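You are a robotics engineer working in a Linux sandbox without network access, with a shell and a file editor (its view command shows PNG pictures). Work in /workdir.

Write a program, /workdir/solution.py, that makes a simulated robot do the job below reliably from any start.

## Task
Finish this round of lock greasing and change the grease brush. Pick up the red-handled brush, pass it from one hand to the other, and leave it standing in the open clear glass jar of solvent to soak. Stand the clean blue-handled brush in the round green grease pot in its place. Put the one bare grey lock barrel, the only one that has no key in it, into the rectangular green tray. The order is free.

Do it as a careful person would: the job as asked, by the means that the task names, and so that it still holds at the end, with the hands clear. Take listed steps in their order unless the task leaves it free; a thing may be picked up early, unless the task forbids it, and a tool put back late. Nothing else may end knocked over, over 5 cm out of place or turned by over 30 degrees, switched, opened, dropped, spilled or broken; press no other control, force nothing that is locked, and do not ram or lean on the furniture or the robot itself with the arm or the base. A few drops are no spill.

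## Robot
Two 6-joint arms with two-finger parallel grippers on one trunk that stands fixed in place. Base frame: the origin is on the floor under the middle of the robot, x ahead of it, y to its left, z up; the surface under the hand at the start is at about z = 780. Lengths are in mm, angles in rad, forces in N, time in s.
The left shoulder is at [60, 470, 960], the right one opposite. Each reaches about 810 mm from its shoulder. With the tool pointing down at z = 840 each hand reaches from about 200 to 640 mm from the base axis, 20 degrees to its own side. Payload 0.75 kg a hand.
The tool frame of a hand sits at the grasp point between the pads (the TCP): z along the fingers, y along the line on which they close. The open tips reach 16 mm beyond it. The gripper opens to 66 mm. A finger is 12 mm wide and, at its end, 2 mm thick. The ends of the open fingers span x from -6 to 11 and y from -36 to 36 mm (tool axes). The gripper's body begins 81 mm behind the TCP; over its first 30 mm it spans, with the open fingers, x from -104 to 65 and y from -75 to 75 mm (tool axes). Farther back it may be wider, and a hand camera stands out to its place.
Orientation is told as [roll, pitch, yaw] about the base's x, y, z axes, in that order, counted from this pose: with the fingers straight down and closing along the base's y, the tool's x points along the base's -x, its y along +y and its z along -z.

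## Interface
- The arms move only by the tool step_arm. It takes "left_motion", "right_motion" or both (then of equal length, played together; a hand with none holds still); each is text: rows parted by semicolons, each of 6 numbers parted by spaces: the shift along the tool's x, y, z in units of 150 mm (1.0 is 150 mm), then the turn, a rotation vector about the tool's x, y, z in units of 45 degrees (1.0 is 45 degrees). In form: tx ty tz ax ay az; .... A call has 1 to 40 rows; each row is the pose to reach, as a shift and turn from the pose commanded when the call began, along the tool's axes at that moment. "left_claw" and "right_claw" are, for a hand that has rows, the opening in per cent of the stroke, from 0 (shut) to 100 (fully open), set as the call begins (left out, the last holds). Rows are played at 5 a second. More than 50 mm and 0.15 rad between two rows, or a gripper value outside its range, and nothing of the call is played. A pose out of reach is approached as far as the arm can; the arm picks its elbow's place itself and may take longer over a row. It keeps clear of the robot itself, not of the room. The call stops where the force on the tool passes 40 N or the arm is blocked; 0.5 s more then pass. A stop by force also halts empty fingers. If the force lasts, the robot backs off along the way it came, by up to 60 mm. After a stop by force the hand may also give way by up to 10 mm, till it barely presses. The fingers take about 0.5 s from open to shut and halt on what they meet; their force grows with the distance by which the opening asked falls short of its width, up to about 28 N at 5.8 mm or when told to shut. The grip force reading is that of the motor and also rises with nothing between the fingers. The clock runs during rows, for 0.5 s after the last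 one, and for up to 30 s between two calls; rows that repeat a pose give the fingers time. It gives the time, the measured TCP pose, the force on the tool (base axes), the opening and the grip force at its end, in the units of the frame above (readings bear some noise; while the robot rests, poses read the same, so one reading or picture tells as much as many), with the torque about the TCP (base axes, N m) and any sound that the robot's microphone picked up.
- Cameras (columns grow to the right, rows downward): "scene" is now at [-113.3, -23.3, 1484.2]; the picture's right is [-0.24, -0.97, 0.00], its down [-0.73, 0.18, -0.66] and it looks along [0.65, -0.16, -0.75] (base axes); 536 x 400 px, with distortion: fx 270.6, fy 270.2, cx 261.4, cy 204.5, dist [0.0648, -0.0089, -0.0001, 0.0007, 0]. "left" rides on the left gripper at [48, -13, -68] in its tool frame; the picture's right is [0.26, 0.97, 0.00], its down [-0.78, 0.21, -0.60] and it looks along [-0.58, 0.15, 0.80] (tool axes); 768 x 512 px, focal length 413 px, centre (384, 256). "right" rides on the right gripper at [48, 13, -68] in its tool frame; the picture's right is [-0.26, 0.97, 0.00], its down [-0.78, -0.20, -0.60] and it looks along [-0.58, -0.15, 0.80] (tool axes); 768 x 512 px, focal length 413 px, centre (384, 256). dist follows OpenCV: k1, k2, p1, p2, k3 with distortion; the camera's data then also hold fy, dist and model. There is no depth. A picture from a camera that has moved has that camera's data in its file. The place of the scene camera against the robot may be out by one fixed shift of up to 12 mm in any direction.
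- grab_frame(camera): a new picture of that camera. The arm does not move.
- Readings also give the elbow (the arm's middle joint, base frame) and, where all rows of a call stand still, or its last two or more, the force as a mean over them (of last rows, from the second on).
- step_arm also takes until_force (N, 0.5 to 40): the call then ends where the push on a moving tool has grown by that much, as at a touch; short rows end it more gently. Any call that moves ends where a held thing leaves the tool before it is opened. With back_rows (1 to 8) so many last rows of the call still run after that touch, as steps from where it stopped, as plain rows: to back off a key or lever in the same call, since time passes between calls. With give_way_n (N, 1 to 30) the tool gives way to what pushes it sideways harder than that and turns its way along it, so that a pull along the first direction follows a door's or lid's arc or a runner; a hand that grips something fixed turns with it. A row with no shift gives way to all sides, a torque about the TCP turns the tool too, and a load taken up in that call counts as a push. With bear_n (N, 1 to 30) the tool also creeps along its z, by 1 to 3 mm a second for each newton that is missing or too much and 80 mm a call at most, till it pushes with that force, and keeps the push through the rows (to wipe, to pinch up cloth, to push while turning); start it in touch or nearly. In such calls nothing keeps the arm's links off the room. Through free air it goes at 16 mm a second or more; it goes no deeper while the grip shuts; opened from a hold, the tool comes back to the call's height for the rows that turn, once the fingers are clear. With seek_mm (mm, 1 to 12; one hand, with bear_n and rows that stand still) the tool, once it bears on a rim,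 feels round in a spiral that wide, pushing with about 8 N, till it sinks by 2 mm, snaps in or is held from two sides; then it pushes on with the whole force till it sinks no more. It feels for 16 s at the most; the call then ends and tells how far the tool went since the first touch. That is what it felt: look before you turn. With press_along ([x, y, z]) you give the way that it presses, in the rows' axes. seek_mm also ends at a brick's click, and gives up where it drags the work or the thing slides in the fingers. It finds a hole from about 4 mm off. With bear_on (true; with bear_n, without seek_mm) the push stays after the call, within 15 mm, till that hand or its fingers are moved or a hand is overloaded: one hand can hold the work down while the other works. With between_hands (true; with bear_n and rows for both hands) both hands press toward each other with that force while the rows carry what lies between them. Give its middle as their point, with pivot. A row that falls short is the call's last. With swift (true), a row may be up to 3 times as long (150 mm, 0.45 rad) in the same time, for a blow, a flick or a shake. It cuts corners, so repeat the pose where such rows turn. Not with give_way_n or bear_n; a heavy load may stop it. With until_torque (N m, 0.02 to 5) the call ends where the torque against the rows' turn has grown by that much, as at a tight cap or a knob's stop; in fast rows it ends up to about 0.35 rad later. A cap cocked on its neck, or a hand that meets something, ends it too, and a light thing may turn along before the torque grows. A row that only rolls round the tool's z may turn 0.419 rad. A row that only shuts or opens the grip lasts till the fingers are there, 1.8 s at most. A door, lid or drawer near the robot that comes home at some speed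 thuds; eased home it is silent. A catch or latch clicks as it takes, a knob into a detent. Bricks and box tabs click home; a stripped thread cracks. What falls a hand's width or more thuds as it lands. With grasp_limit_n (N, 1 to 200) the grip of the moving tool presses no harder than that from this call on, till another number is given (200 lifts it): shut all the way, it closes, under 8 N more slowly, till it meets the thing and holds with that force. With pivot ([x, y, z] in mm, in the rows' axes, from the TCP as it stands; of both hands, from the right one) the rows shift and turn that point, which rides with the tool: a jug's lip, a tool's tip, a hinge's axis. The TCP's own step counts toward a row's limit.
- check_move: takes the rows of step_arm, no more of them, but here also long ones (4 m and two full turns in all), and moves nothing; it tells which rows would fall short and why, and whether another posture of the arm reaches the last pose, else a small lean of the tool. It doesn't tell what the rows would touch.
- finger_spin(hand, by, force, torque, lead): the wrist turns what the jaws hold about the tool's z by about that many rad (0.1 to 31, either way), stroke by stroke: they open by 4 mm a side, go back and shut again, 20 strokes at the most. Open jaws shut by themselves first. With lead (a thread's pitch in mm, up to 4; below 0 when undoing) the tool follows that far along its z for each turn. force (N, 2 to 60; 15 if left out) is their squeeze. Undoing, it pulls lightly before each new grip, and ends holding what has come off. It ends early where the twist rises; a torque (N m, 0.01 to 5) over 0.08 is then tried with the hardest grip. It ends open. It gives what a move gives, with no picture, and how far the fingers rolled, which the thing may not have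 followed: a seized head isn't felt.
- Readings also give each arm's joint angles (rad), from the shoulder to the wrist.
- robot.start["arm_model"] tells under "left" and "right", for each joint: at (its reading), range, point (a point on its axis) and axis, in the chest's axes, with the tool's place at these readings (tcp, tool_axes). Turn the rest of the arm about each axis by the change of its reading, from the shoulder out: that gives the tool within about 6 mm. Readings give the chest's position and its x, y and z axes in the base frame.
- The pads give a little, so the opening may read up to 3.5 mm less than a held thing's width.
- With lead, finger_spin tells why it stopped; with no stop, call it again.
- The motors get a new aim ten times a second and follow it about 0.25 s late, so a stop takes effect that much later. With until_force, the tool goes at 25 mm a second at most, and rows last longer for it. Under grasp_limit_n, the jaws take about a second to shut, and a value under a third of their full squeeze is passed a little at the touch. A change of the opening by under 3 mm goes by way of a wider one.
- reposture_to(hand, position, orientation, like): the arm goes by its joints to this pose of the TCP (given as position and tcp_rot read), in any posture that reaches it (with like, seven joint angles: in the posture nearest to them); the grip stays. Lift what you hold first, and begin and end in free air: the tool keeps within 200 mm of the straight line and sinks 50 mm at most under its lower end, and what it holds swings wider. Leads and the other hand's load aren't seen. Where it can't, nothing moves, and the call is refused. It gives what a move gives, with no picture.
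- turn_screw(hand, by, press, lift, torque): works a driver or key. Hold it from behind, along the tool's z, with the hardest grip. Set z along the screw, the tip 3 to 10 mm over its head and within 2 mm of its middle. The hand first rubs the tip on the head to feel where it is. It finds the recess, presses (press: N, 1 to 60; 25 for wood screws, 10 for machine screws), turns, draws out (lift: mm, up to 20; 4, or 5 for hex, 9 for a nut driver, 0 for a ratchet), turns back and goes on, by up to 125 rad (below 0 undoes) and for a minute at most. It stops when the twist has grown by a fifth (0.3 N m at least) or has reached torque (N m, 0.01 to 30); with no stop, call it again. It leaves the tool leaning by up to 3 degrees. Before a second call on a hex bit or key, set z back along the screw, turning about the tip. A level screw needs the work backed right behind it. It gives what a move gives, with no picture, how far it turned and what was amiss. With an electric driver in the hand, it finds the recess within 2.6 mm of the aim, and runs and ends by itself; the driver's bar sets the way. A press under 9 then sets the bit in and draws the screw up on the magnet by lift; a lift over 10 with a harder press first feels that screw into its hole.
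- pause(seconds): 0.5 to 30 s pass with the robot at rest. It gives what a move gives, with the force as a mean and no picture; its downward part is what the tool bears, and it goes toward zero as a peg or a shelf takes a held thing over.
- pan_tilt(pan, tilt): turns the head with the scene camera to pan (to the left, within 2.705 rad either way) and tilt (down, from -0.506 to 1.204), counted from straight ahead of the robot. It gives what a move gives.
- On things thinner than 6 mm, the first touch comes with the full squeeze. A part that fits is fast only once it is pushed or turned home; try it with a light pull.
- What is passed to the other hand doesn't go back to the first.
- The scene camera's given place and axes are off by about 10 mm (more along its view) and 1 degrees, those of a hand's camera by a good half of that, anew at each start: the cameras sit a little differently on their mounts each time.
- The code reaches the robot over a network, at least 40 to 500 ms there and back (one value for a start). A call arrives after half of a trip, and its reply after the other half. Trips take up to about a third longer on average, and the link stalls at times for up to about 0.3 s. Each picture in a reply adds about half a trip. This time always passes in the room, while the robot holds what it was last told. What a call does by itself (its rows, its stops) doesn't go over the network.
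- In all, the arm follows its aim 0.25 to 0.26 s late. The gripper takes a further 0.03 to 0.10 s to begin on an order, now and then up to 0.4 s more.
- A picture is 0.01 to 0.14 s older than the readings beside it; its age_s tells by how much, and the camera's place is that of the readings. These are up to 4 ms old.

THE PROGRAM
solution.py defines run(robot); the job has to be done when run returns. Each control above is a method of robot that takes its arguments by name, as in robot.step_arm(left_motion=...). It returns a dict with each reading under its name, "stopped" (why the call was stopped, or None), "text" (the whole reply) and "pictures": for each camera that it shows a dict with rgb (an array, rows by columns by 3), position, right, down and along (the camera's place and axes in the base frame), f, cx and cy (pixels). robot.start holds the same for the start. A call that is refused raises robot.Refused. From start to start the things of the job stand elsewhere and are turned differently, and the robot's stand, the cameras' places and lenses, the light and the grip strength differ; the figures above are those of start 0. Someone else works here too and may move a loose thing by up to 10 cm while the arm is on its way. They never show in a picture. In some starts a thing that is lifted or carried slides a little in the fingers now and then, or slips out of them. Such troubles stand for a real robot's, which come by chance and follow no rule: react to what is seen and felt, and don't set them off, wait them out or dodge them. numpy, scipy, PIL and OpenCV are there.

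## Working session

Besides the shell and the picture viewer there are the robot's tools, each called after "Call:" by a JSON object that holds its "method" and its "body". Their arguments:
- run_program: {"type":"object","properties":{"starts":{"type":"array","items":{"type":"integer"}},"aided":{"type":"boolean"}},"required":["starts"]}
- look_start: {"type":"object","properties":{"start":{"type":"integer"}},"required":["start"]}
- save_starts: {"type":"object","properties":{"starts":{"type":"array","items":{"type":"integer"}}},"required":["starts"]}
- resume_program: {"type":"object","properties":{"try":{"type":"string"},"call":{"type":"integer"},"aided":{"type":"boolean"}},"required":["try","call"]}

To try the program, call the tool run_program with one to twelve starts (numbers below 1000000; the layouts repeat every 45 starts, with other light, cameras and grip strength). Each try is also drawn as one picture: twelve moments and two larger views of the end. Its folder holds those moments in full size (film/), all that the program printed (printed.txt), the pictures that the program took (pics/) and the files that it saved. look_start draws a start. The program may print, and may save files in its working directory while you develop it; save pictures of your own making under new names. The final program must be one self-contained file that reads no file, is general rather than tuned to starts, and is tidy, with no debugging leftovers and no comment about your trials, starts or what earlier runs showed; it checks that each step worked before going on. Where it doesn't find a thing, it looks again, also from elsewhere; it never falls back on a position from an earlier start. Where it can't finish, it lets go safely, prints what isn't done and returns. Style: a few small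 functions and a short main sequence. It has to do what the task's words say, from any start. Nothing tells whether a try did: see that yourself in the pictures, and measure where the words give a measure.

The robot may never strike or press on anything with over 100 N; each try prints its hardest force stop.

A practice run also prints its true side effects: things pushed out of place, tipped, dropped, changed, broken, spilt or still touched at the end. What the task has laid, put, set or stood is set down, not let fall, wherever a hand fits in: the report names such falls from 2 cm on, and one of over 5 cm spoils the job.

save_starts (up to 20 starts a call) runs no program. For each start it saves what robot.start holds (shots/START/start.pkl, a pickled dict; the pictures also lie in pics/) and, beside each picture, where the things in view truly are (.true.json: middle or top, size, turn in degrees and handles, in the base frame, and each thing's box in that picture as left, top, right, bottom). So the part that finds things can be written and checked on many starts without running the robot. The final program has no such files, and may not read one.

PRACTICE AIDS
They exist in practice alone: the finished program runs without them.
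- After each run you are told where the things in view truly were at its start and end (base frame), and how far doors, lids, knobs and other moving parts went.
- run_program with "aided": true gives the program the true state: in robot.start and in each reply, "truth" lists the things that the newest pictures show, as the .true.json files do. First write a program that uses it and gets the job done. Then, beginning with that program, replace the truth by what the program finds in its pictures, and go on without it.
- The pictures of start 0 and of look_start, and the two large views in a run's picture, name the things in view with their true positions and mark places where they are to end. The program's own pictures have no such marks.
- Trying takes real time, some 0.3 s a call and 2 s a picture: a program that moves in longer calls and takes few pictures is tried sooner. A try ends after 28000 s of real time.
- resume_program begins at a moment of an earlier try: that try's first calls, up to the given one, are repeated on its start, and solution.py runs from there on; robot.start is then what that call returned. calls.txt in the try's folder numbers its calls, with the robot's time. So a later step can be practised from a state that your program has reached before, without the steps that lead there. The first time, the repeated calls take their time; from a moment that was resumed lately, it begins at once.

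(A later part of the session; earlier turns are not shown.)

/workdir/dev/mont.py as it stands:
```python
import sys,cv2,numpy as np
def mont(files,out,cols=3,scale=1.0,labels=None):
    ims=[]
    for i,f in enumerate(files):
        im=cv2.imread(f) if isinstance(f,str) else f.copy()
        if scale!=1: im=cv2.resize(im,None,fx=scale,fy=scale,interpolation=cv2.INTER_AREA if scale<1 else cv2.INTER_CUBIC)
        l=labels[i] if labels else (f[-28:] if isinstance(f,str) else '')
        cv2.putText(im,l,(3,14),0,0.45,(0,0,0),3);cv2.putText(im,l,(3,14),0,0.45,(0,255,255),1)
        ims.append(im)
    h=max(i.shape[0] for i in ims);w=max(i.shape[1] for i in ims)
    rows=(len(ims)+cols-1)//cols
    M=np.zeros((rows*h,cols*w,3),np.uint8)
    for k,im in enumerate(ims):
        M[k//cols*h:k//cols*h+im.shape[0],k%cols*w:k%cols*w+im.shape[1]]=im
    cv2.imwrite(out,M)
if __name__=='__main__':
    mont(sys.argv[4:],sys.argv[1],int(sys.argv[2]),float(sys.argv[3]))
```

View /workdir/pics/m1.png

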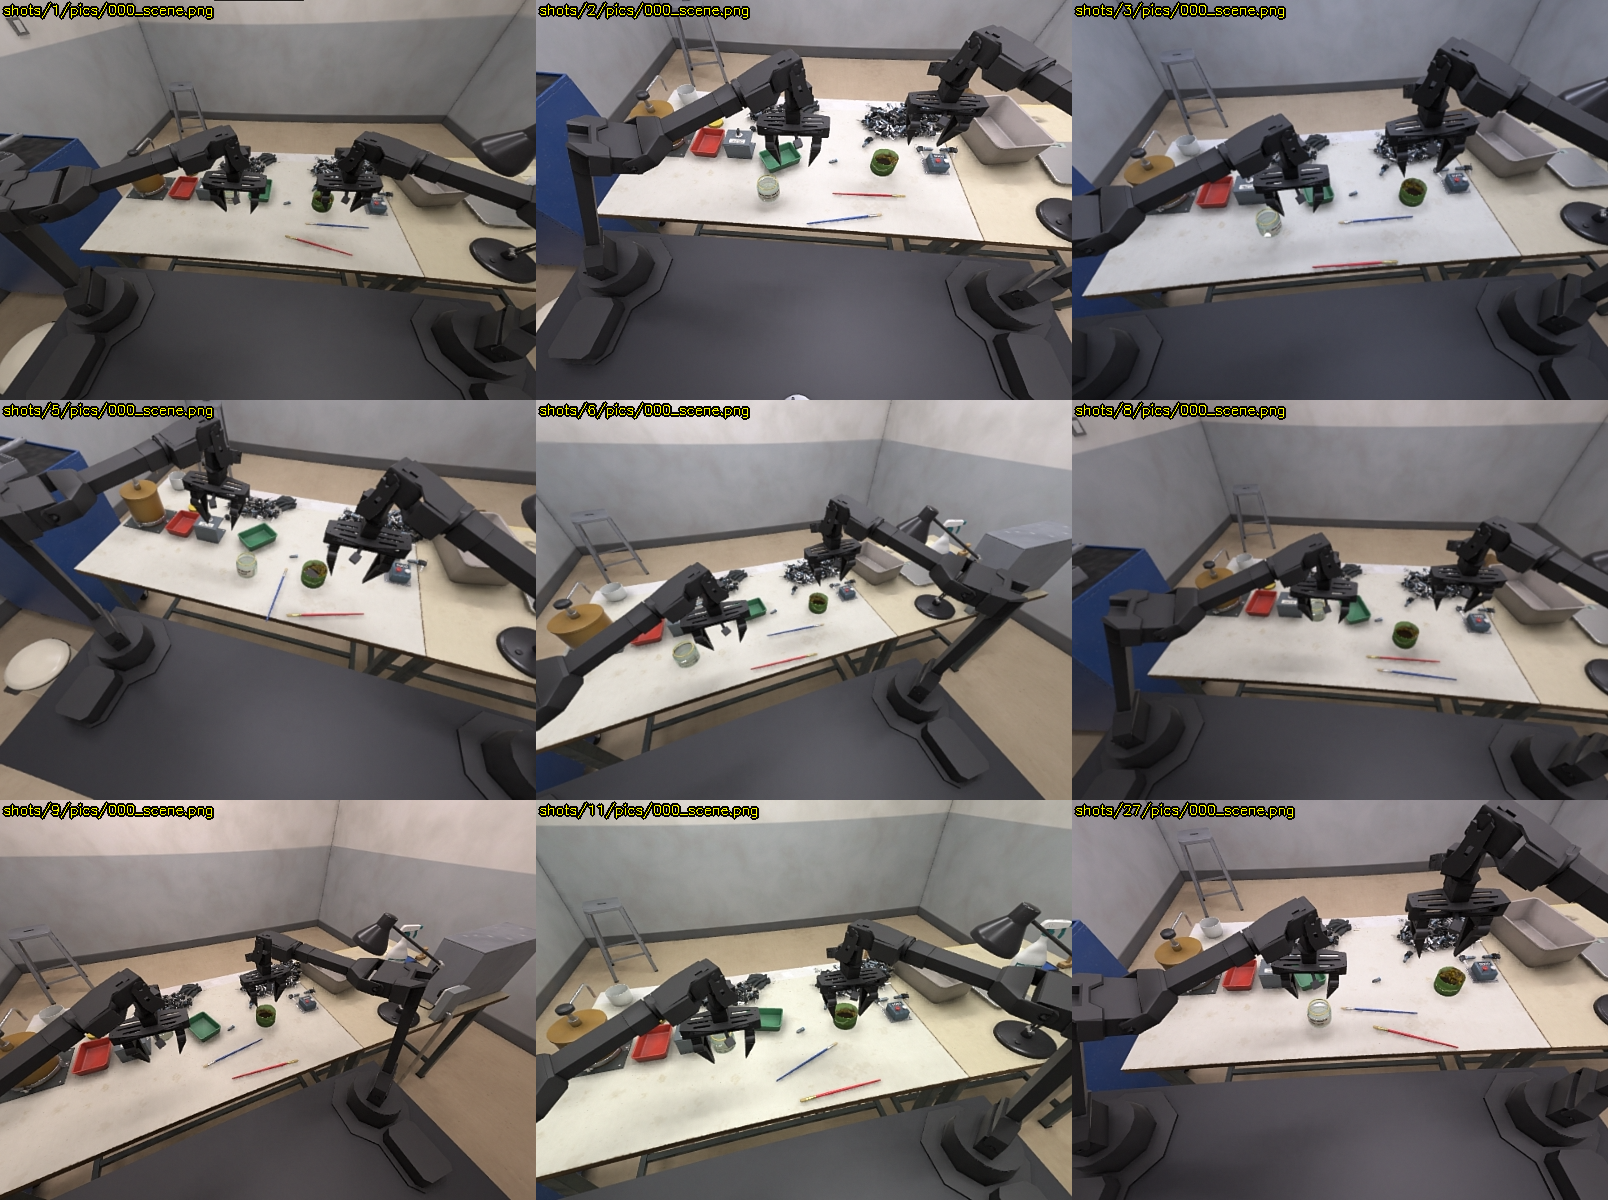

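View /workdir/pics/m2.png

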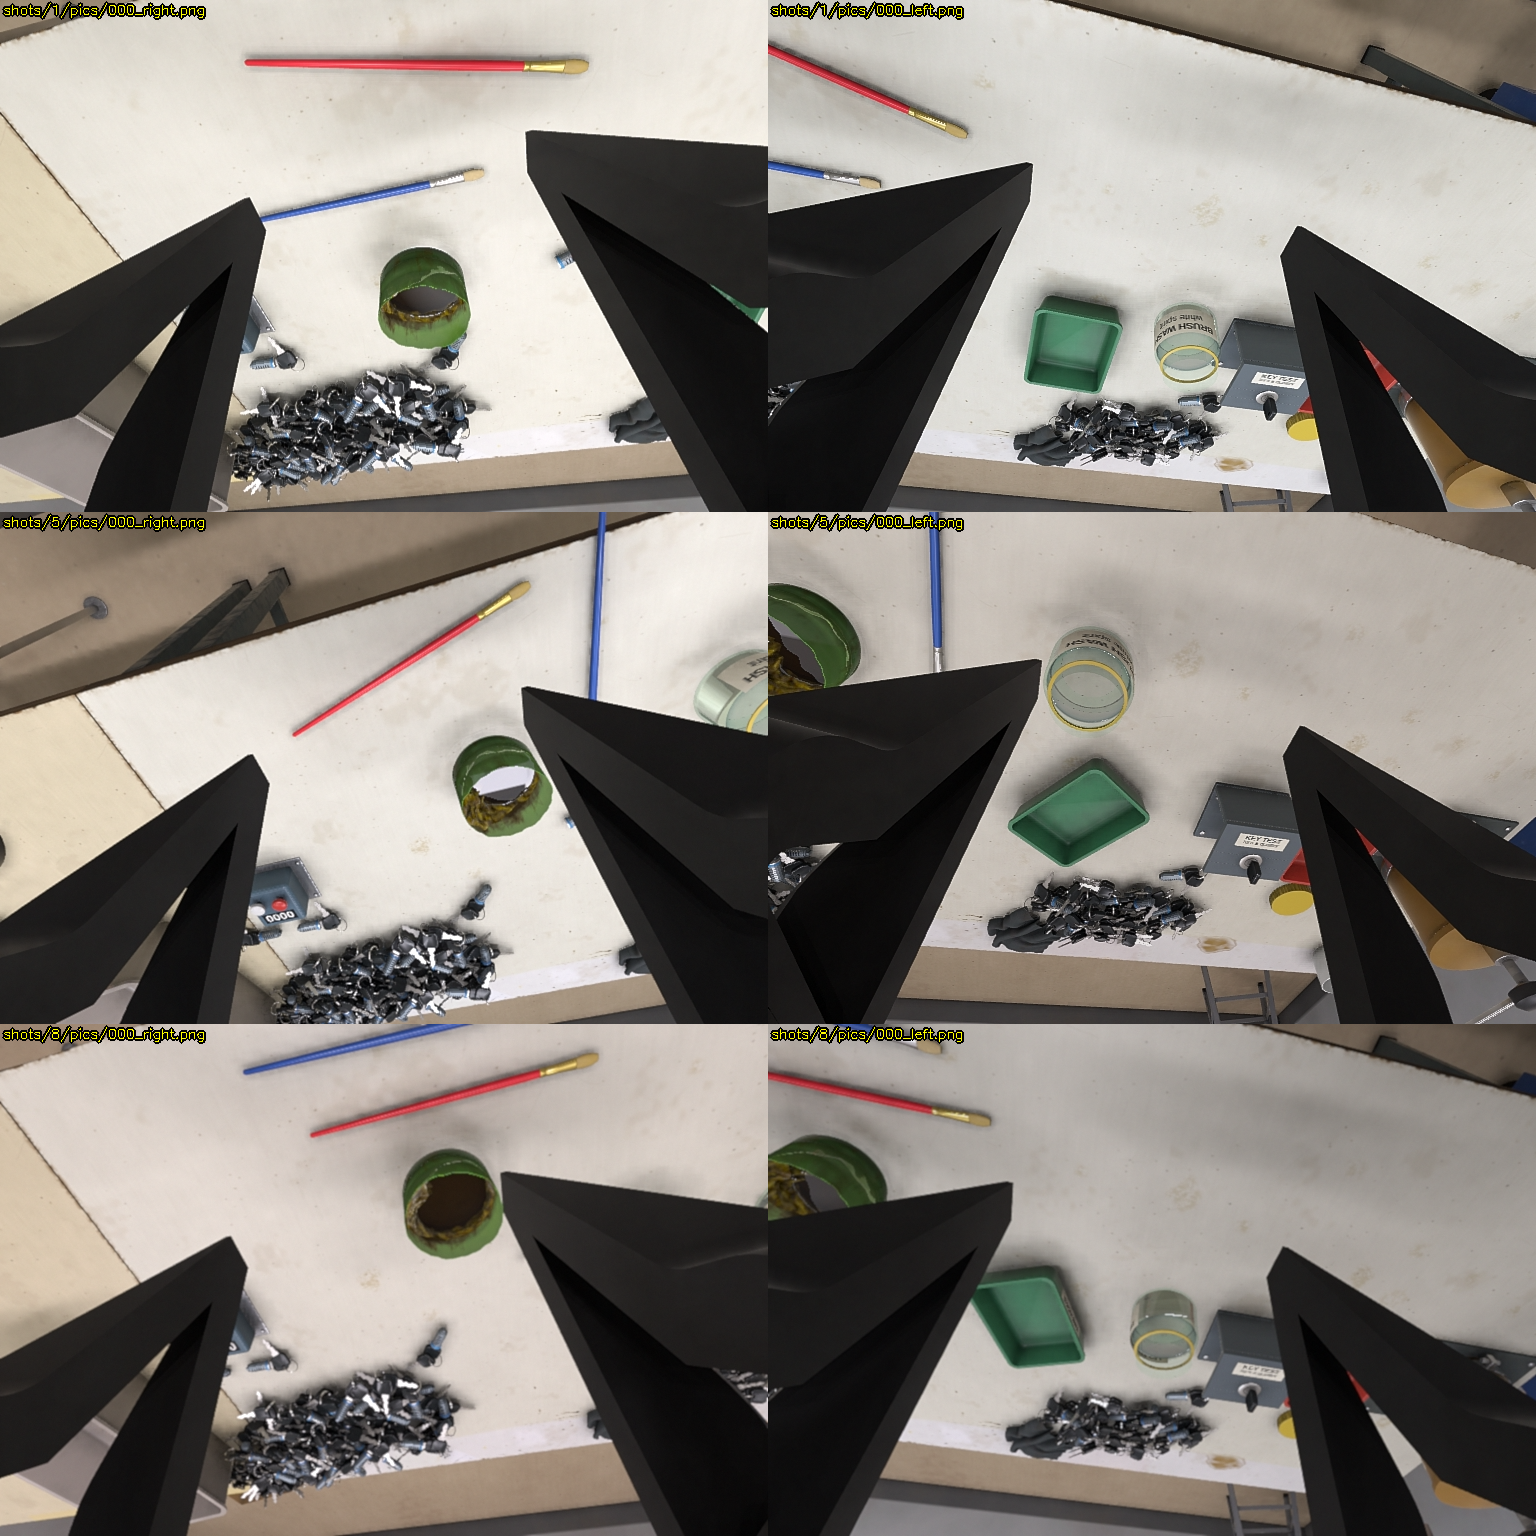

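```bash
cd /workdir; cat > dev/kin.py <<'E'
import numpy as np, cv2
from scipy.spatial.transform import Rotation
SIDE={'left':-1,'right':1}
UPPER,BEND,FORE,HAND=305.85,0.196,300.0,199.7
LIM=np.array([[-3.054,3.054],[-1.815,1.222],[0.035,3.107],[-3.054,3.054],[-1.833,2.199],[-3.054,3.054]])
def rot(ax,a): return Rotation.from_euler(ax,a).as_matrix()
DOWN=np.diag([-1.,1,-1])
def shoulder(h): return np.array([60.,-470*SIDE[h],960])
def fk(h,q):
    s=SIDE[h]; B=rot('z',s*q[0])
    e=shoulder(h)+B@rot('y',q[1]+BEND)[:,2]*UPPER
    F=B@rot('y',q[1]+q[2]); w=e+F[:,2]*FORE
    R=F@rot('ZYZ',[s*q[3],q[4],s*q[5]])
    return w+R[:,2]*HAND,R
def ik(h,p,R):
    s=SIDE[h]; w=p-HAND*R[:,2]-shoulder(h); d=np.linalg.norm(w)
    if d>=UPPER+FORE: return []
    hd=np.arctan2(w[1],w[0]); a=np.arccos(w[2]/d)
    up=a-np.arccos((UPPER**2+d*d-FORE**2)/(2*UPPER*d)); fo=a+np.arccos((FORE**2+d*d-UPPER**2)/(2*FORE*d))
    e=Rotation.from_matrix((rot('z',hd)@rot('y',fo)).T@R).as_euler('ZYZ')
    wr=lambda x:(x+np.pi)%(2*np.pi)-np.pi
    b=[s*hd,up-BEND,fo-up+BEND]
    return [np.array(b+[s*e[0],e[1],s*e[2]]),np.array(b+[wr(s*e[0]+np.pi),-e[1],wr(s*e[2]+np.pi)])]
def pose(r,h): return np.array(r[h+'_position'],float),rot('xyz',r[h+'_tcp_rot'])@DOWN
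def joints(r,h): return np.delete(np.array(r[h+'_joint angles']),2)
E
cat > dev/explib.py <<'E'
import pickle
class Log:
    def __init__(s,robot):
        s.robot=robot; s.last=robot.start; s.log=[]; s.rec('start',{},robot.start); s.cmd={h:pose(s.last,h) for h in SIDE}
    def rec(s,name,kw,r):
        d={k:v for k,v in r.items() if k!='pictures'}
        d['pictures']={c:{k:(v if k!='rgb' else cv2.imencode('.png',v[...,::-1])[1]) for k,v in p.items()} for c,p in r.get('pictures',{}).items()}
        d['call']=name; d['kw']=kw; d['cmd']=dict(getattr(s,'cmd',{})); s.log.append(d)
    def save(s): pickle.dump(s.log,open('log.pkl','wb'))
    def __call__(s,name,**kw):
        r=getattr(s.robot,name)(**kw); s.rec(name,kw,r)
        if 'left_position' in r: s.last=r
        return r
    def move(s,h,p,R,claw=None,step=40,ang=0.13,extra=0,**kw):
        p0,R0=s.cmd[h]; p=np.array(p,float)
        d=R0.T@(p-p0); w=Rotation.from_matrix(R0.T@R).as_rotvec()
        n=int(max(1,np.ceil(np.linalg.norm(d)/step),np.ceil(np.linalg.norm(w)/ang)))
        rows=[np.r_[d/150,w/(np.pi/4)]*min(1,k/n) for k in range(1,n+1+extra)]
        a={h+'_motion':';'.join(' '.join('%.5f'%x for x in r) for r in rows)}
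        if claw is not None: a[h+'_claw']=claw
        s.cmd[h]=(p,R)
        r=s('step_arm',**a,**kw)
        pm,Rm=pose(r,h)
        print(len(s.log)-1,h,'t',r['time_s'],'to',p.round(),'err',(pm-p).round(1),np.degrees(Rotation.from_matrix(Rm@R.T).as_rotvec()).round(1),'F',r[h+'_ft_force'],'w',r[h+'_width'],r[h+'_grasp_force'],'q',joints(r,h).round(2),r['stopped'],list(r.get('pictures',{})))
        return r
def thing(r,n):
    for t in (r['truth']['things'] if isinstance(r['truth'],dict) else r['truth']):
        if t['name']==n: return t
def run(robot):
    L=Log(robot)
    try: main(L)
    finally: L.save()
E
cat > dev/e1.py <<'E'
def main(L):
    print(L.last['truth'])
    r=L.move('left',[250,330,1080],DOWN); print(r['text']); print(r.keys())
    r=L.move('right',[250,-400,1080],DOWN)
    r=L('pan_tilt',pan=0.0,tilt=0.85); print(r['text'],list(r['pictures']))
    r=L('grab_frame',camera='scene'); print(r['text'],r.keys())
    for p,yaw,pitch in [([300,-150,1080],0,0),([330,-100,1000],0,0),([380,-100,930],0,0),([330,-100,1000],0,0),([400,-300,1000],60,0),([450,-330,1000],90,0),([450,80,1000],-90,0),([330,-100,1000],0,0),([300,-100,1000],0,25)]:
        L.move('right',p,rot('z',np.radians(yaw))@rot('y',np.radians(pitch))@DOWN)
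        r=L('grab_frame',camera='right'); print('   ',r.get('right_position'),r.get('time_s'))
    L.move('right',*L.cmd['right'],claw=50); L('grab_frame',camera='right')
    L.move('right',*L.cmd['right'],claw=0); L('grab_frame',camera='right')
    r=L('check_move',right_motion='0 0 0 0 2 0; 3 0 0 0 0 4');print(r)
E
cat dev/kin.py dev/explib.py dev/e1.py > solution.py
cd dev; python3 -c "
from kin import *
import pickle
for s in (0,5,9):
  d=pickle.load(open(f'../shots/{s}/start.pkl','rb'))
  print(d['chest position'],d['arm_model']['left']['point'][1])
  for h in SIDE:
    p,R=pose(d,h); q=joints(d,h); print(p,fk(h,q)[0].round(1),abs(fk(h,q)[1]-R).max().round(4),ik(h,p,R)[0].round(3),q)
for s in range(50):
  d=pickle.load(open(f'../shots/{s}/start.pkl','rb'))
  print(s,d['chest position'],d['left_position'],d['right_position'],d['right_tcp_rot'],d['head pan, tilt'],[p['f'] for p in d['pictures'].values()],(pose(d,'right')[1].T@(d['pictures']['right']['position']-pose(d,'right')[0])).round(), (pose(d,'right')[1].T@(d['pictures']['right']['along'])).round(2)) if s%3==0 else 0
"
```

```text
[0.0, 0.1, 960.1] [60.0, 470.0, 0.0]
[ 279.9   76.8 1079.1] [ 280.3   76.9 1079.6] 0.0018 [ 1.061  0.347  1.033 -0.     1.772  1.059] [1.059 0.347 1.031 0.002 1.773 1.059]
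[ 309.5 -171.5 1073.4] [ 309.7 -171.6 1073.7] 0.0002 [0.873 0.108 1.392 0.002 1.65  0.874] [0.873 0.108 1.391 0.002 1.651 0.873]
[-0.3, 0.1, 960.0] [60.0, 470.0, 0.0]
[ 363.5  285.  1090.7] [ 363.3  285.3 1090.9] 0.0018 [ 5.480e-01 -1.000e-03  1.471e+00 -1.000e-03  1.683e+00  5.480e-01] [ 0.548 -0.002  1.471 -0.002  1.684  0.546]
[ 284.8  -55.2 1083.8] [ 285.3  -55.4 1083.4] 0.0019 [ 1.075e+00  4.550e-01  8.460e-01 -1.000e-03  1.854e+00  1.074e+00] [1.073 0.456 0.845 0.    1.855 1.073]
[0.0, -0.0, 959.9] [60.0, 470.0, 0.0]
[ 287.7   38.4 1069.3] [ 287.4   38.3 1069.9] 0.002 [ 1.085  0.519  0.788 -0.     1.845  1.085] [1.086 0.52  0.785 0.    1.848 1.084]
[ 396.5 -272.5 1049.5] [ 396.5 -272.4 1049. ] 0.002 [0.531 0.11  1.468 0.    1.573 0.531] [0.531 0.112 1.468 0.    1.574 0.529]
0 [0.0, 0.1, 960.1] [279.9, 76.8, 1079.1] [309.5, -171.5, 1073.4] [-0.005, 0.007, 0.0] [-0.243, 0.843] [270.6, 413.3, 413.3] [ 47.  13. -68.] [-0.58 -0.15  0.8 ]
3 [-0.1, -0.0, 959.9] [287.0, 43.8, 1048.4] [279.1, -218.2, 1144.5] [-0.005, 0.009, -0.002] [-0.075, 0.834] [255.9, 413.3, 413.3] [ 48.  13. -68.] [-0.58 -0.15  0.8 ]
6 [-0.1, 0.2, 960.1] [289.5, 12.5, 1047.6] [344.7, -306.5, 1136.6] [-0.003, 0.007, 0.001] [-0.325, 0.733] [214.7, 413.3, 413.3] [ 48.  12. -68.] [-0.58 -0.15  0.8 ]
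9 [0.0, -0.0, 959.9] [287.7, 38.4, 1069.3] [396.5, -272.5, 1049.5] [-0.005, 0.009, 0.0] [-0.405, 0.719] [220.0, 413.3, 413.3] [ 48.  13. -68.] [-0.58 -0.15  0.8 ]
12 [-0.0, 0.2, 960.0] [336.5, 110.3, 1047.8] [317.9, -155.1, 1048.9] [-0.009, 0.009, 0.002] [0.225, 0.838] [219.3, 413.3, 413.3] [ 47.  12. -68.] [-0.58 -0.15  0.8 ]
15 [-0.1, 0.1, 960.0] [284.3, 59.4, 1048.3] [334.5, -252.0, 1105.5] [-0.005, 0.005, 0.002] [-0.188, 0.761] [243.3, 413.3, 413.3] [ 47.  13. -68.] [-0.58 -0.15  0.8 ]
18 [0.3, -0.0, 960.1] [288.2, 34.3, 1047.1] [288.1, -206.8, 1150.4] [-0.009, 0.005, 0.002] [0.099, 0.759] [230.3, 413.3, 413.3] [ 48.  12. -68.] [-0.58 -0.15  0.8 ]
21 [0.1, -0.1, 960.0] [335.7, 112.7, 1049.0] [273.0, -97.8, 1099.4] [-0.01, 0.009, 0.0] [0.183, 0.951] [237.7, 413.3, 413.3] [ 48.  13. -68.] [-0.58 -0.15  0.8 ]
24 [0.0, 0.1, 959.9] [333.5, 120.5, 1048.7] [264.0, -120.6, 1089.6] [-0.012, 0.003, 0.0] [0.103, 0.831] [248.4, 413.3, 413.3] [ 47.  13. -68.] [-0.58 -0.15  0.8 ]
27 [-0.0, 0.1, 960.1] [288.2, 33.2, 1047.4] [278.3, -219.1, 1163.5] [-0.007, 0.005, 0.002] [-0.044, 0.869] [255.2, 413.3, 413.3] [ 47.  13. -68.] [-0.58 -0.15  0.8 ]
30 [0.1, 0.1, 959.9] [336.4, 112.2, 1048.4] [311.2, -168.9, 1049.8] [-0.007, 0.007, 0.002] [-0.133, 0.791] [259.9, 413.3, 413.3] [ 47.  13. -68.] [-0.58 -0.15  0.8 ]
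33 [-0.2, 0.0, 960.1] [285.3, 52.8, 1047.9] [394.1, -252.9, 1049.1] [-0.009, 0.009, 0.002] [-0.213, 0.806] [266.8, 413.3, 413.3] [ 48.  13. -68.] [-0.58 -0.15  0.8 ]
36 [-0.0, -0.0, 960.2] [288.4, 31.6, 1047.2] [426.9, -305.5, 1049.9] [-0.004, 0.011, 0.002] [0.136, 0.883] [269.9, 413.3, 413.3] [ 47.  12. -68.] [-0.58 -0.15  0.8 ]
39 [-0.0, -0.1, 959.9] [286.8, 42.8, 1047.8] [366.2, -202.3, 1049.3] [-0.009, 0.008, 0.002] [-0.321, 0.771] [196.3, 413.3, 413.3] [ 47.  13. -68.] [-0.58 -0.15  0.8 ]
42 [0.0, -0.1, 959.9] [286.3, 47.8, 1047.7] [405.6, -308.5, 1049.7] [-0.005, 0.009, 0.002] [-0.398, 0.775] [241.3, 413.3, 413.3] [ 47.  13. -68.] [-0.58 -0.15  0.8 ]
45 [0.1, 0.0, 960.1] [283.9, 60.1, 1048.4] [310.7, -169.3, 1050.3] [-0.004, 0.008, 0.002] [-0.274, 0.768] [244.4, 413.3, 413.3] [ 47.  13. -68.] [-0.58 -0.15  0.8 ]
48 [-0.0, -0.1, 960.1] [282.2, 66.6, 1048.9] [289.6, -204.0, 1139.1] [-0.007, 0.009, 0.0] [-0.079, 0.737] [235.8, 413.3, 413.3] [ 48.  13. -68.] [-0.58 -0.15  0.8 ]
```

Call:
{"method": "run_program", "body": {"starts": [0], "aided": true}}

```text
start 0: the program ran to its end; ended at 34 s after 27 calls; force stops 0; side effects: none; picture: runs/004_start0/film.png
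truly, at the start (base frame, mm): grease brush middle [341.0, -83.0, 784.0], turned 117.0 degrees; wash jar middle [495.0, 148.0, 821.0], turned 1.0 degrees; clean brush middle [432.0, -348.0, 784.0], turned 88.0 degrees; grease pot middle [550.0, -228.0, 814.0], turned 119.0 degrees; lock barrel middle [566.0, -136.0, 786.0], turned 112.0 degrees; parts tray middle [579.0, -3.0, 797.0], turned 161.0 degrees; sample key middle [610.0, 240.0, 855.0], turned 90.0 degrees; test lock middle [610.0, 246.0, 832.0], turned to 0.0 degrees (shut 0.0, open 90.0)
truly, at the end (base frame, mm): grease brush middle [341.0, -83.0, 784.0], turned 117.0 degrees; wash jar middle [495.0, 148.0, 821.0], turned 1.0 degrees; clean brush middle [432.0, -348.0, 784.0], turned 88.0 degrees; grease pot middle [550.0, -228.0, 814.0], turned 119.0 degrees; lock barrel middle [566.0, -136.0, 786.0], turned 112.0 degrees; parts tray middle [579.0, -3.0, 797.0], turned 161.0 degrees; lock set middle [695.0, -286.0, 789.0], turned 150.0 degrees; key pair middle [744.0, -348.0, 809.0], turned 79.0 degrees; lock set middle [754.0, -328.0, 799.0], turned 4.0 degrees; lock set middle [737.0, -386.0, 794.0], turned -80.0 degrees; key pair middle [774.0, -344.0, 803.0], turned 29.0 degrees; lock set middle [763.0, -332.0, 788.0], turned 97.0 degrees; lock set middle [750.0, -401.0, 812.0], turned -51.0 degrees; key pair middle [778.0, -298.0, 792.0], turned -164.0 degrees; lock set middle [818.0, -301.0, 804.0], turned 179.0 degrees; key pair middle [757.0, -404.0, 786.0], turned -71.0 degrees
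truly, parts that move: test lock turns from 0 (shut) to 90 (open) degrees: 0 at the start, 0 to 0 on the way, 0 at the end; zero key slides from 0 (shut) to 6 (open) mm: -0 at the start, -0 to -0 on the way, -0 at the end; count key slides from 0 (shut) to 6 (open) mm: -0 at the start, -0 to -0 on the way, -0 at the end
sture of the arm reaches the last pose)', 'right hand would fall short': 'row 1, 2 (row 1: the arm is stretched; short by 1.0 mm and 1.571 rad; another posture of the arm reaches the last pose)', 'truth': [{'name': 'grease brush', 'centre': [341.0, -83.0, 784.0], 'size': [261.0, 11.0, 8.0], 'yaw': 117.0, 'tilt': 0, 'foot_top_z': [780.0, 788.0]}, {'name': 'wash jar', 'centre': [495.0, 148.0, 821.0], 'size': [80.0, 80.0, 83.0], 'yaw': 1.0, 'tilt': 0, 'foot_top_z': [780.0, 863.0]}, {'name': 'clean brush', 'centre': [432.0, -348.0, 784.0], 'size': [261.0, 11.0, 8.0], 'yaw': 88.0, 'tilt': 0, 'foot_top_z': [780.0, 788.0]}, {'name': 'grease pot', 'centre': [550.0, -228.0, 814.0], 'size': [89.0, 87.0, 68.0], 'yaw': 119.0, 'tilt': 0, 'foot_top_z': [780.0, 848.0]}, {'name': 'lock barrel', 'centre': [566.0, -136.0, 786.0], 'size': [14.0, 14.0, 33.0], 'yaw': 112.0, 'tilt': 88, 'foot_top_z': [779.0, 794.0]}, {'name': 'parts tray', 'centre': [579.0, -3.0, 797.0], 'size': [140.0, 100.0, 35.0], 'yaw': 161.0, 'tilt': 0, 'foot_top_z': [780.0, 815.0]}, {'name': 'lock set', 'centre': [695.0, -286.0, 789.0], 'size': [96.0, 45.0, 21.0], 'yaw': 150.0, 'tilt': 12, 'foot_top_z': [770.0, 808.0]}, {'name': 'key pair', 'centre': [744.0, -348.0, 809.0], 'size': [62.0, 60.0, 21.0], 'yaw': 79.0, 'tilt': 37, 'foot_top_z': [776.0, 842.0]}, {'name': 'lock set', 'centre': [754.0, -328.0, 799.0], 'size': [96.0, 45.0, 21.0], 'yaw': 4.0, 'tilt': 157, 'foot_top_z': [774.0, 825.0]}, {'name': 'lock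 set', 'centre': [737.0, -386.0, 794.0], 'size': [71.0, 56.0, 21.0], 'yaw': -80.0, 'tilt': 46, 'foot_top_z': [754.0, 834.0]}, {'name': 'key pair', 'centre': [774.0, -344.0, 803.0], 'size': [65.0, 49.0, 21.0], 'yaw': 29.0, 'tilt': 28, 'foot_top_z': [781.0, 825.0]}, {'name': 'lock set', 'centre': [763.0, -332.0, 788.0], 'size': [73.0, 42.0, 21.0], 'yaw': 97.0, 'tilt': 15, 'foot_top_z': [772.0, 805.0]}, {'name': 'lock set', 'centre': [750.0, -401.0, 812.0], 'size': [70.0, 58.0, 21.0], 'yaw': -51.0, 'tilt': 39, 'foot_top_z': [775.0, 848.0]}, {'name': 'key pair', 'centre': [778.0, -298.0, 792.0], 'size': [62.0, 60.0, 21.0], 'yaw': -164.0, 'tilt': 26, 'foot_top_z': [766.0, 818.0]}, {'name': 'zero key', 'centre': [554.0, -514.0, 830.0], 'handles': [[554.0, -514.0, 834.0]], 'moves': 'slides', 'axis': [0.0, 0.0, -1.0], 'now': -0.0, 'shut_open': [0.0, 6.0]}, {'name': 'lock set', 'centre': [818.0, -301.0, 804.0], 'size': [72.0, 52.0, 21.0], 'yaw': 179.0, 'tilt': 15, 'foot_top_z': [783.0, 824.0]}], 'pictures': {}}
```

```bash
cd /workdir; ls runs runs/004_start0 runs/004_start0/*/; cut -c1-600 runs/004_start0/printed.txt; head -5 runs/004_start0/calls.txt | cut -c1-300
```

```text
runs:
004_start0

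runs/004_start0:
calls.txt
film
film.png
log.pkl
pics
printed.txt
solution.py

runs/004_start0/film/:
00_0s.png
01_6s.png
02_6s.png
03_6s.png
04_12s.png
05_12s.png
06_17s.png
07_17s.png
08_24s.png
09_29s.png
10_29s.png
11_34s.png

runs/004_start0/pics/:
000_left.json
000_left.png
000_right.json
000_right.png
000_scene.json
000_scene.png
005_scene.json
005_scene.png
007_right.json
007_right.png
009_right.json
009_right.png
012_right.json
012_right.png
014_right.json
014_right.png
017_right.json
017_right.png
019_right.json
019_right.png
022_right.json
022_right.png
024_right.json
024_right.png
027_right.json
027_right.png
029_right.json
029_right.png
031_right.json
031_right.png
[{'name': 'grease brush', 'centre': [341.0, -83.0, 784.0], 'size': [261.0, 11.0, 8.0], 'yaw': 117.0, 'tilt': 0, 'foot_top_z': [780.0, 788.0]}, {'name': 'wash jar', 'centre': [495.0, 148.0, 821.0], 'size': [80.0, 80.0, 83.0], 'yaw': 1.0, 'tilt': 0, 'foot_top_z': [780.0, 863.0]}, {'name': 'clean brush', 'centre': [432.0, -348.0, 784.0], 'size': [261.0, 11.0, 8.0], 'yaw': 88.0, 'tilt': 0, 'foot_top_z': [780.0, 788.0]}, {'name': 'grease pot', 'centre': [550.0, -228.0, 814.0], 'size': [89.0, 87.0, 68.0], 'yaw': 119.0, 'tilt': 0, 'foot_top_z': [780.0, 848.0]}, {'name': 'lock barrel', 'centre': [566.
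1 left t 2.1 to [ 250.  330. 1080.] err [ 2.  -3.1 -1.5] [-0.4  0.  -0.1] F [9.8, -8.4, 4.8] w 66.1 0.0 q [ 0.64 -0.4   1.91  0.01  1.63  0.63] None []
time_s: 2.1
left_position: [252.0, 326.9, 1078.5]
left_tcp_rot: [-0.007, 0.0, -0.002]
left_ft_force: [9.8, -8.4, 4.8]
left_torque: [-0.22, -0.37, 0.05]
left_width: 66.1
left_grasp_force: 0.0
left_joint angles: [0.635, -0.396, 0.0, 1.906, 0.007, 1.628, 0.634]
left_elbow: [13.3, 505.3, 1257.5]
right_position: [309.5, -171.5, 1073.4]
right_tcp_rot: [-0.005, 0.007, 0.0]
right_ft_force: [-2.3, -1.7, -0.5]
right_torque: [-0.03, 0.01, 0.0]
right_width: 65.7
right_grasp_force: 0.2
right_joint angles: [0.873, 0.108, 0.0, 1.391, 0.002, 1.651, 0.873]
right_elbow: [121.6, -400.1, 1249.7]
left joints allow a turn about the tool's z of: [3.665, -2.443]
chest position: [0.0, 0.1, 960.1]
chest axes: [[1.0, 0.0, 0.0], [0.0, 1.0, 0.0], [0.0, 0.0, 1.0]]
head pan, tilt: [-0.243, 0.843]
dict_keys(['stopped', 'text', 'time_s', 'left_position', 'left_tcp_rot', 'left_ft_force', 'left_torque', 'left_width', 'left_grasp_force', 'left_joint angles', 'left_elbow', 'right_position', 'right_tcp_rot', 'right_ft_force', 'right_torque', 'right_width', 'right_grasp_force', 'right_joint angles', 'right_elbow', "left joints allow a turn about the tool's z of", 'chest position', 'chest axes', 'head pan, tilt', 'truth', 'pictures'])
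2 right t 4.2 to [ 250. -400. 1080.] err [ 1.2  4.4 -1.4] [ 0.3 -0.1  0.1] F [9.8, 3.4, 4.6] w 65.7 0.0 q [ 0.37 -0.51  1.99  0.    1.66  0.36] None []
time_s: 5.6
left_position: [251.6, 328.9, 1077.8]
left_tcp_rot: [-0.007, 0.002, 0.0]
left_ft_force: [8.2, -6.8, 3.6]
left_torque: [-0.15, -0.27, 0.03]
left_width: 66.1
left_grasp_force: 0.1
left_joint angles: [0.628, -0.4, 0.0, 1.909, 0.007, 1.63, 0.628]
left_elbow: [13.3, 506.1, 1261.7]
right_position: [250.7, -396.6, 1078.3]
right_tcp_rot: [0.005, 0.0, -0.002]
right_ft_force: [9.7, 4.2, 4.4]
right_torque: [0.06, -0.47, -0.05]
right_width: 65.7
right_grasp_force: 0.1
right_joint angles: [0.361, -0.511, 0.0, 1.991, 0.005, 1.662, 0.363]
right_elbow: [-26.3, -502.5, 1250.9]
chest position: [0.0, 0.1, 960.1]
chest axes: [[1.0, 0.0, 0.0], [0.0, 1.0, 0.0], [0.0, 0.0, 1.0]]
head pan, tilt: [-0.002, 0.85] []
taken dict_keys(['stopped', 'text', 'taken', 'truth', 'pictures'])
5 right t 8.3 to [ 300. -150. 1080.] err [-1.4 -4.4  4.1] [ 0.4 -0.3  0. ] F [-8.9, -11.7, -8.1] w 65.7 0.1 q [0.92 0.12 1.34 0.   1.67 0.92] None []
    None None
7 right t 10.1 to [ 330. -100. 1000.] err [-0.2 -3.8  5.6] [-0.2  0.   0. ] F [-9.7, -13.4, -4.0] w 65.7 0.0 q [0.94 0.34 1.29 0.   1.52 0.94] None []
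    None None
9 right t 12.0 to [ 380. -100.  930.] err [-3.7  1.4  4.2] [-0.2  0.1 -0.1] F [-12.0, -13.2, -1.5] w 65.7 0.1 q [0.87 0.5  1.28 0.   1.37 0.87] None []
    None None
11 right t 13.9 to [ 330. -100. 1000.] err [ -0.4   2.  -11.9] [-0.9  0.6 -0.1] F [12.2, 14.7, 1.2] w 65.7 0.0 q [0.94 0.37 1.3  0.   1.49 0.94] None []
    None None
13 right t 17.1 to [ 400. -300. 1000.] err [ 0.4  2.9 -7.2] [-0.2  1.2 -0.1] F [15.2, 8.9, 3.0] w 65.7 0.1 q [ 0.47  0.11  1.66  0.    1.39 -0.58] None []
    None None
15 right t 19.3 to [ 450. -330. 1000.] err [-2.9  1.7  2.4] [ 0.6 -0.1 -0.1] F [-13.6, -4.9, -4.1] w 65.7 0.0 q [ 0.35  0.19  1.52  0.01  1.43 -1.23] None []
    None None
17 right t 24.0 to [ 450.   80. 1000.] err [  -0.2 -154.3    2.9] [ 0.  -0.2 67.9] F [-8.3, -8.5, -1.3] w 65.7 0.1 q [0.79 0.93 0.27 0.   1.94 1.18] None []
    None None
19 right t 27.9 to [ 330. -100. 1000.] err [ 239.4 -152.3    2.6] [ 0.4 -0.3 67.3] F [-17.1, -7.1, -4.7] w 65.7 0.1 q [ 0.4   0.89  0.34  0.01  1.91 -0.77] None []
    None None
21 right t 29.4 to [ 300. -100. 1000.] err [ 268.4 -156.7    2.2] [ 14.1 -20.8  66.2] F [-12.1, -5.7, -2.2] w 65.7 0.1 q [ 0.4   0.93  0.27 -0.01  1.96 -0.78] None []
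    None None
23 right t 31.0 to [ 300. -100. 1000.] err [ 268.4 -156.5    2.3] [ 13.8 -20.8  66.4] F [-9.0, -3.3, -0.2] w 33.3 0.0 q [ 0.4   0.93  0.26 -0.02  1.97 -0.78] None []
25 right t 32.7 to [ 300. -100. 1000.] err [ 268.7 -155.8    2.9] [ 14.  -21.   66.5] F [-2.7, -1.3, 2.3] w 0.0 21.8 q [ 0.4   0.95  0.22 -0.02  1.99 -0.78] None []
{'stopped': None, 'text': 'right hand would fall short: row 1, 2 (row 1: the arm is stretched; short by 1.0 mm and 1.571 rad; another posture of the arm reaches the last pose)', 'right hand would fall short': 'row 1, 2 (row 1: the arm is stretched; short by 1.0 mm and 1.571 rad; another posture of the arm reaches the last pose)', 'truth': [{'name': 'grease brush', 'centre': [341.0, -83.0, 784.0], 'size': [261.0, 11.0, 8.0], 'yaw': 117.0, 'tilt': 0, 'foot_top_z': [780.0, 788.0]}, {'name': 'wash jar', 'centre': [495.0, 148.0, 821.0], 'size': [80.0, 80.0, 83.0], 'yaw': 1.0, 'tilt': 0, 'foot_top_z
1 2.1 s step_arm
2 4.2 s step_arm
3 5.6 s pan_tilt
4 5.9 s grab_frame
5 8.3 s step_arm
```

View /workdir/runs/004_start0/film.png

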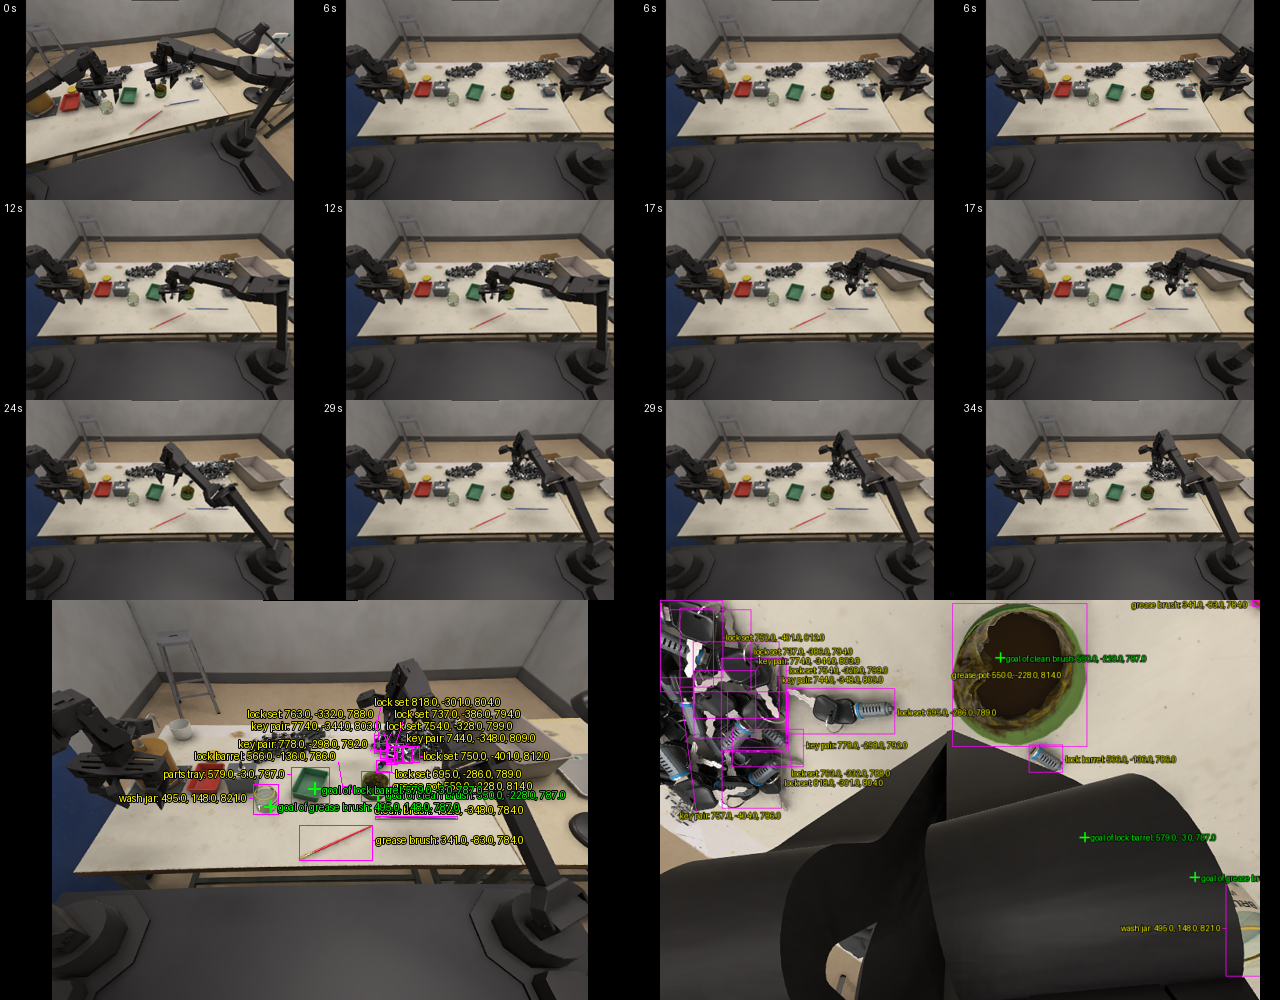

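```bash
cd /workdir/dev; cat > lg.py <<'E'
import pickle,cv2,numpy as np
from kin import *
from mont import mont
def load(p):
    L=pickle.load(open(p,'rb'))
    for d in L:
        for c,pic in d['pictures'].items():
            if pic['rgb'].ndim<3: pic['rgb']=cv2.imdecode(pic['rgb'],1)[...,::-1].copy()
    return L
def axes(pic): return np.array([pic['right'],pic['down'],pic['along']],float)
def K(pic): return np.array([[pic['f'],0,pic['cx']],[0,pic.get('fy',pic['f']),pic['cy']],[0,0,1.]])
def proj(pic,P):
    P=(np.atleast_2d(P)-pic['position'])@axes(pic).T
    return cv2.projectPoints(P.astype(float),np.zeros(3),np.zeros(3),K(pic),np.array(pic.get('dist',np.zeros(5)),float))[0][:,0]
def T(d,n):
    for t in d['truth']:
        if t['name']==n: return t
def draw(pic,truth):
    im=pic['rgb'][...,::-1].copy(); a=np.linspace(0,6.283,30)
    for t in truth:
        c=np.array(t['centre']);n=t['name']
        if 'brush' in n:
            u=rot('z',np.radians(t['yaw']))[:,0]; P=[c+u*s for s in np.linspace(-130.5,130.5,10)]
        elif n=='wash jar': P=np.c_[c[0]+33*np.cos(a),c[1]+33*np.sin(a),a*0+862]
        elif n=='grease pot': P=np.c_[c[0]+42*np.cos(a),c[1]+42*np.sin(a),a*0+846]
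        elif n=='lock barrel': P=[c]
        else: continue
        for u,v in proj(pic,np.array(P)):
            if abs(u)<3000 and abs(v)<3000: cv2.circle(im,(int(u),int(v)),2,(255,0,255),-1)
    return im
E
python3 -c "
from lg import *
L=load('../runs/004_start0/log.pkl')
ims=[draw(d['pictures']['right'],L[0]['truth']) for d in L if 'right' in d['pictures']]
mont([ims[i] for i in (2,3,4,6,7,10)],'../pics/m1.png',2)
"
```

```text
(no output)
```

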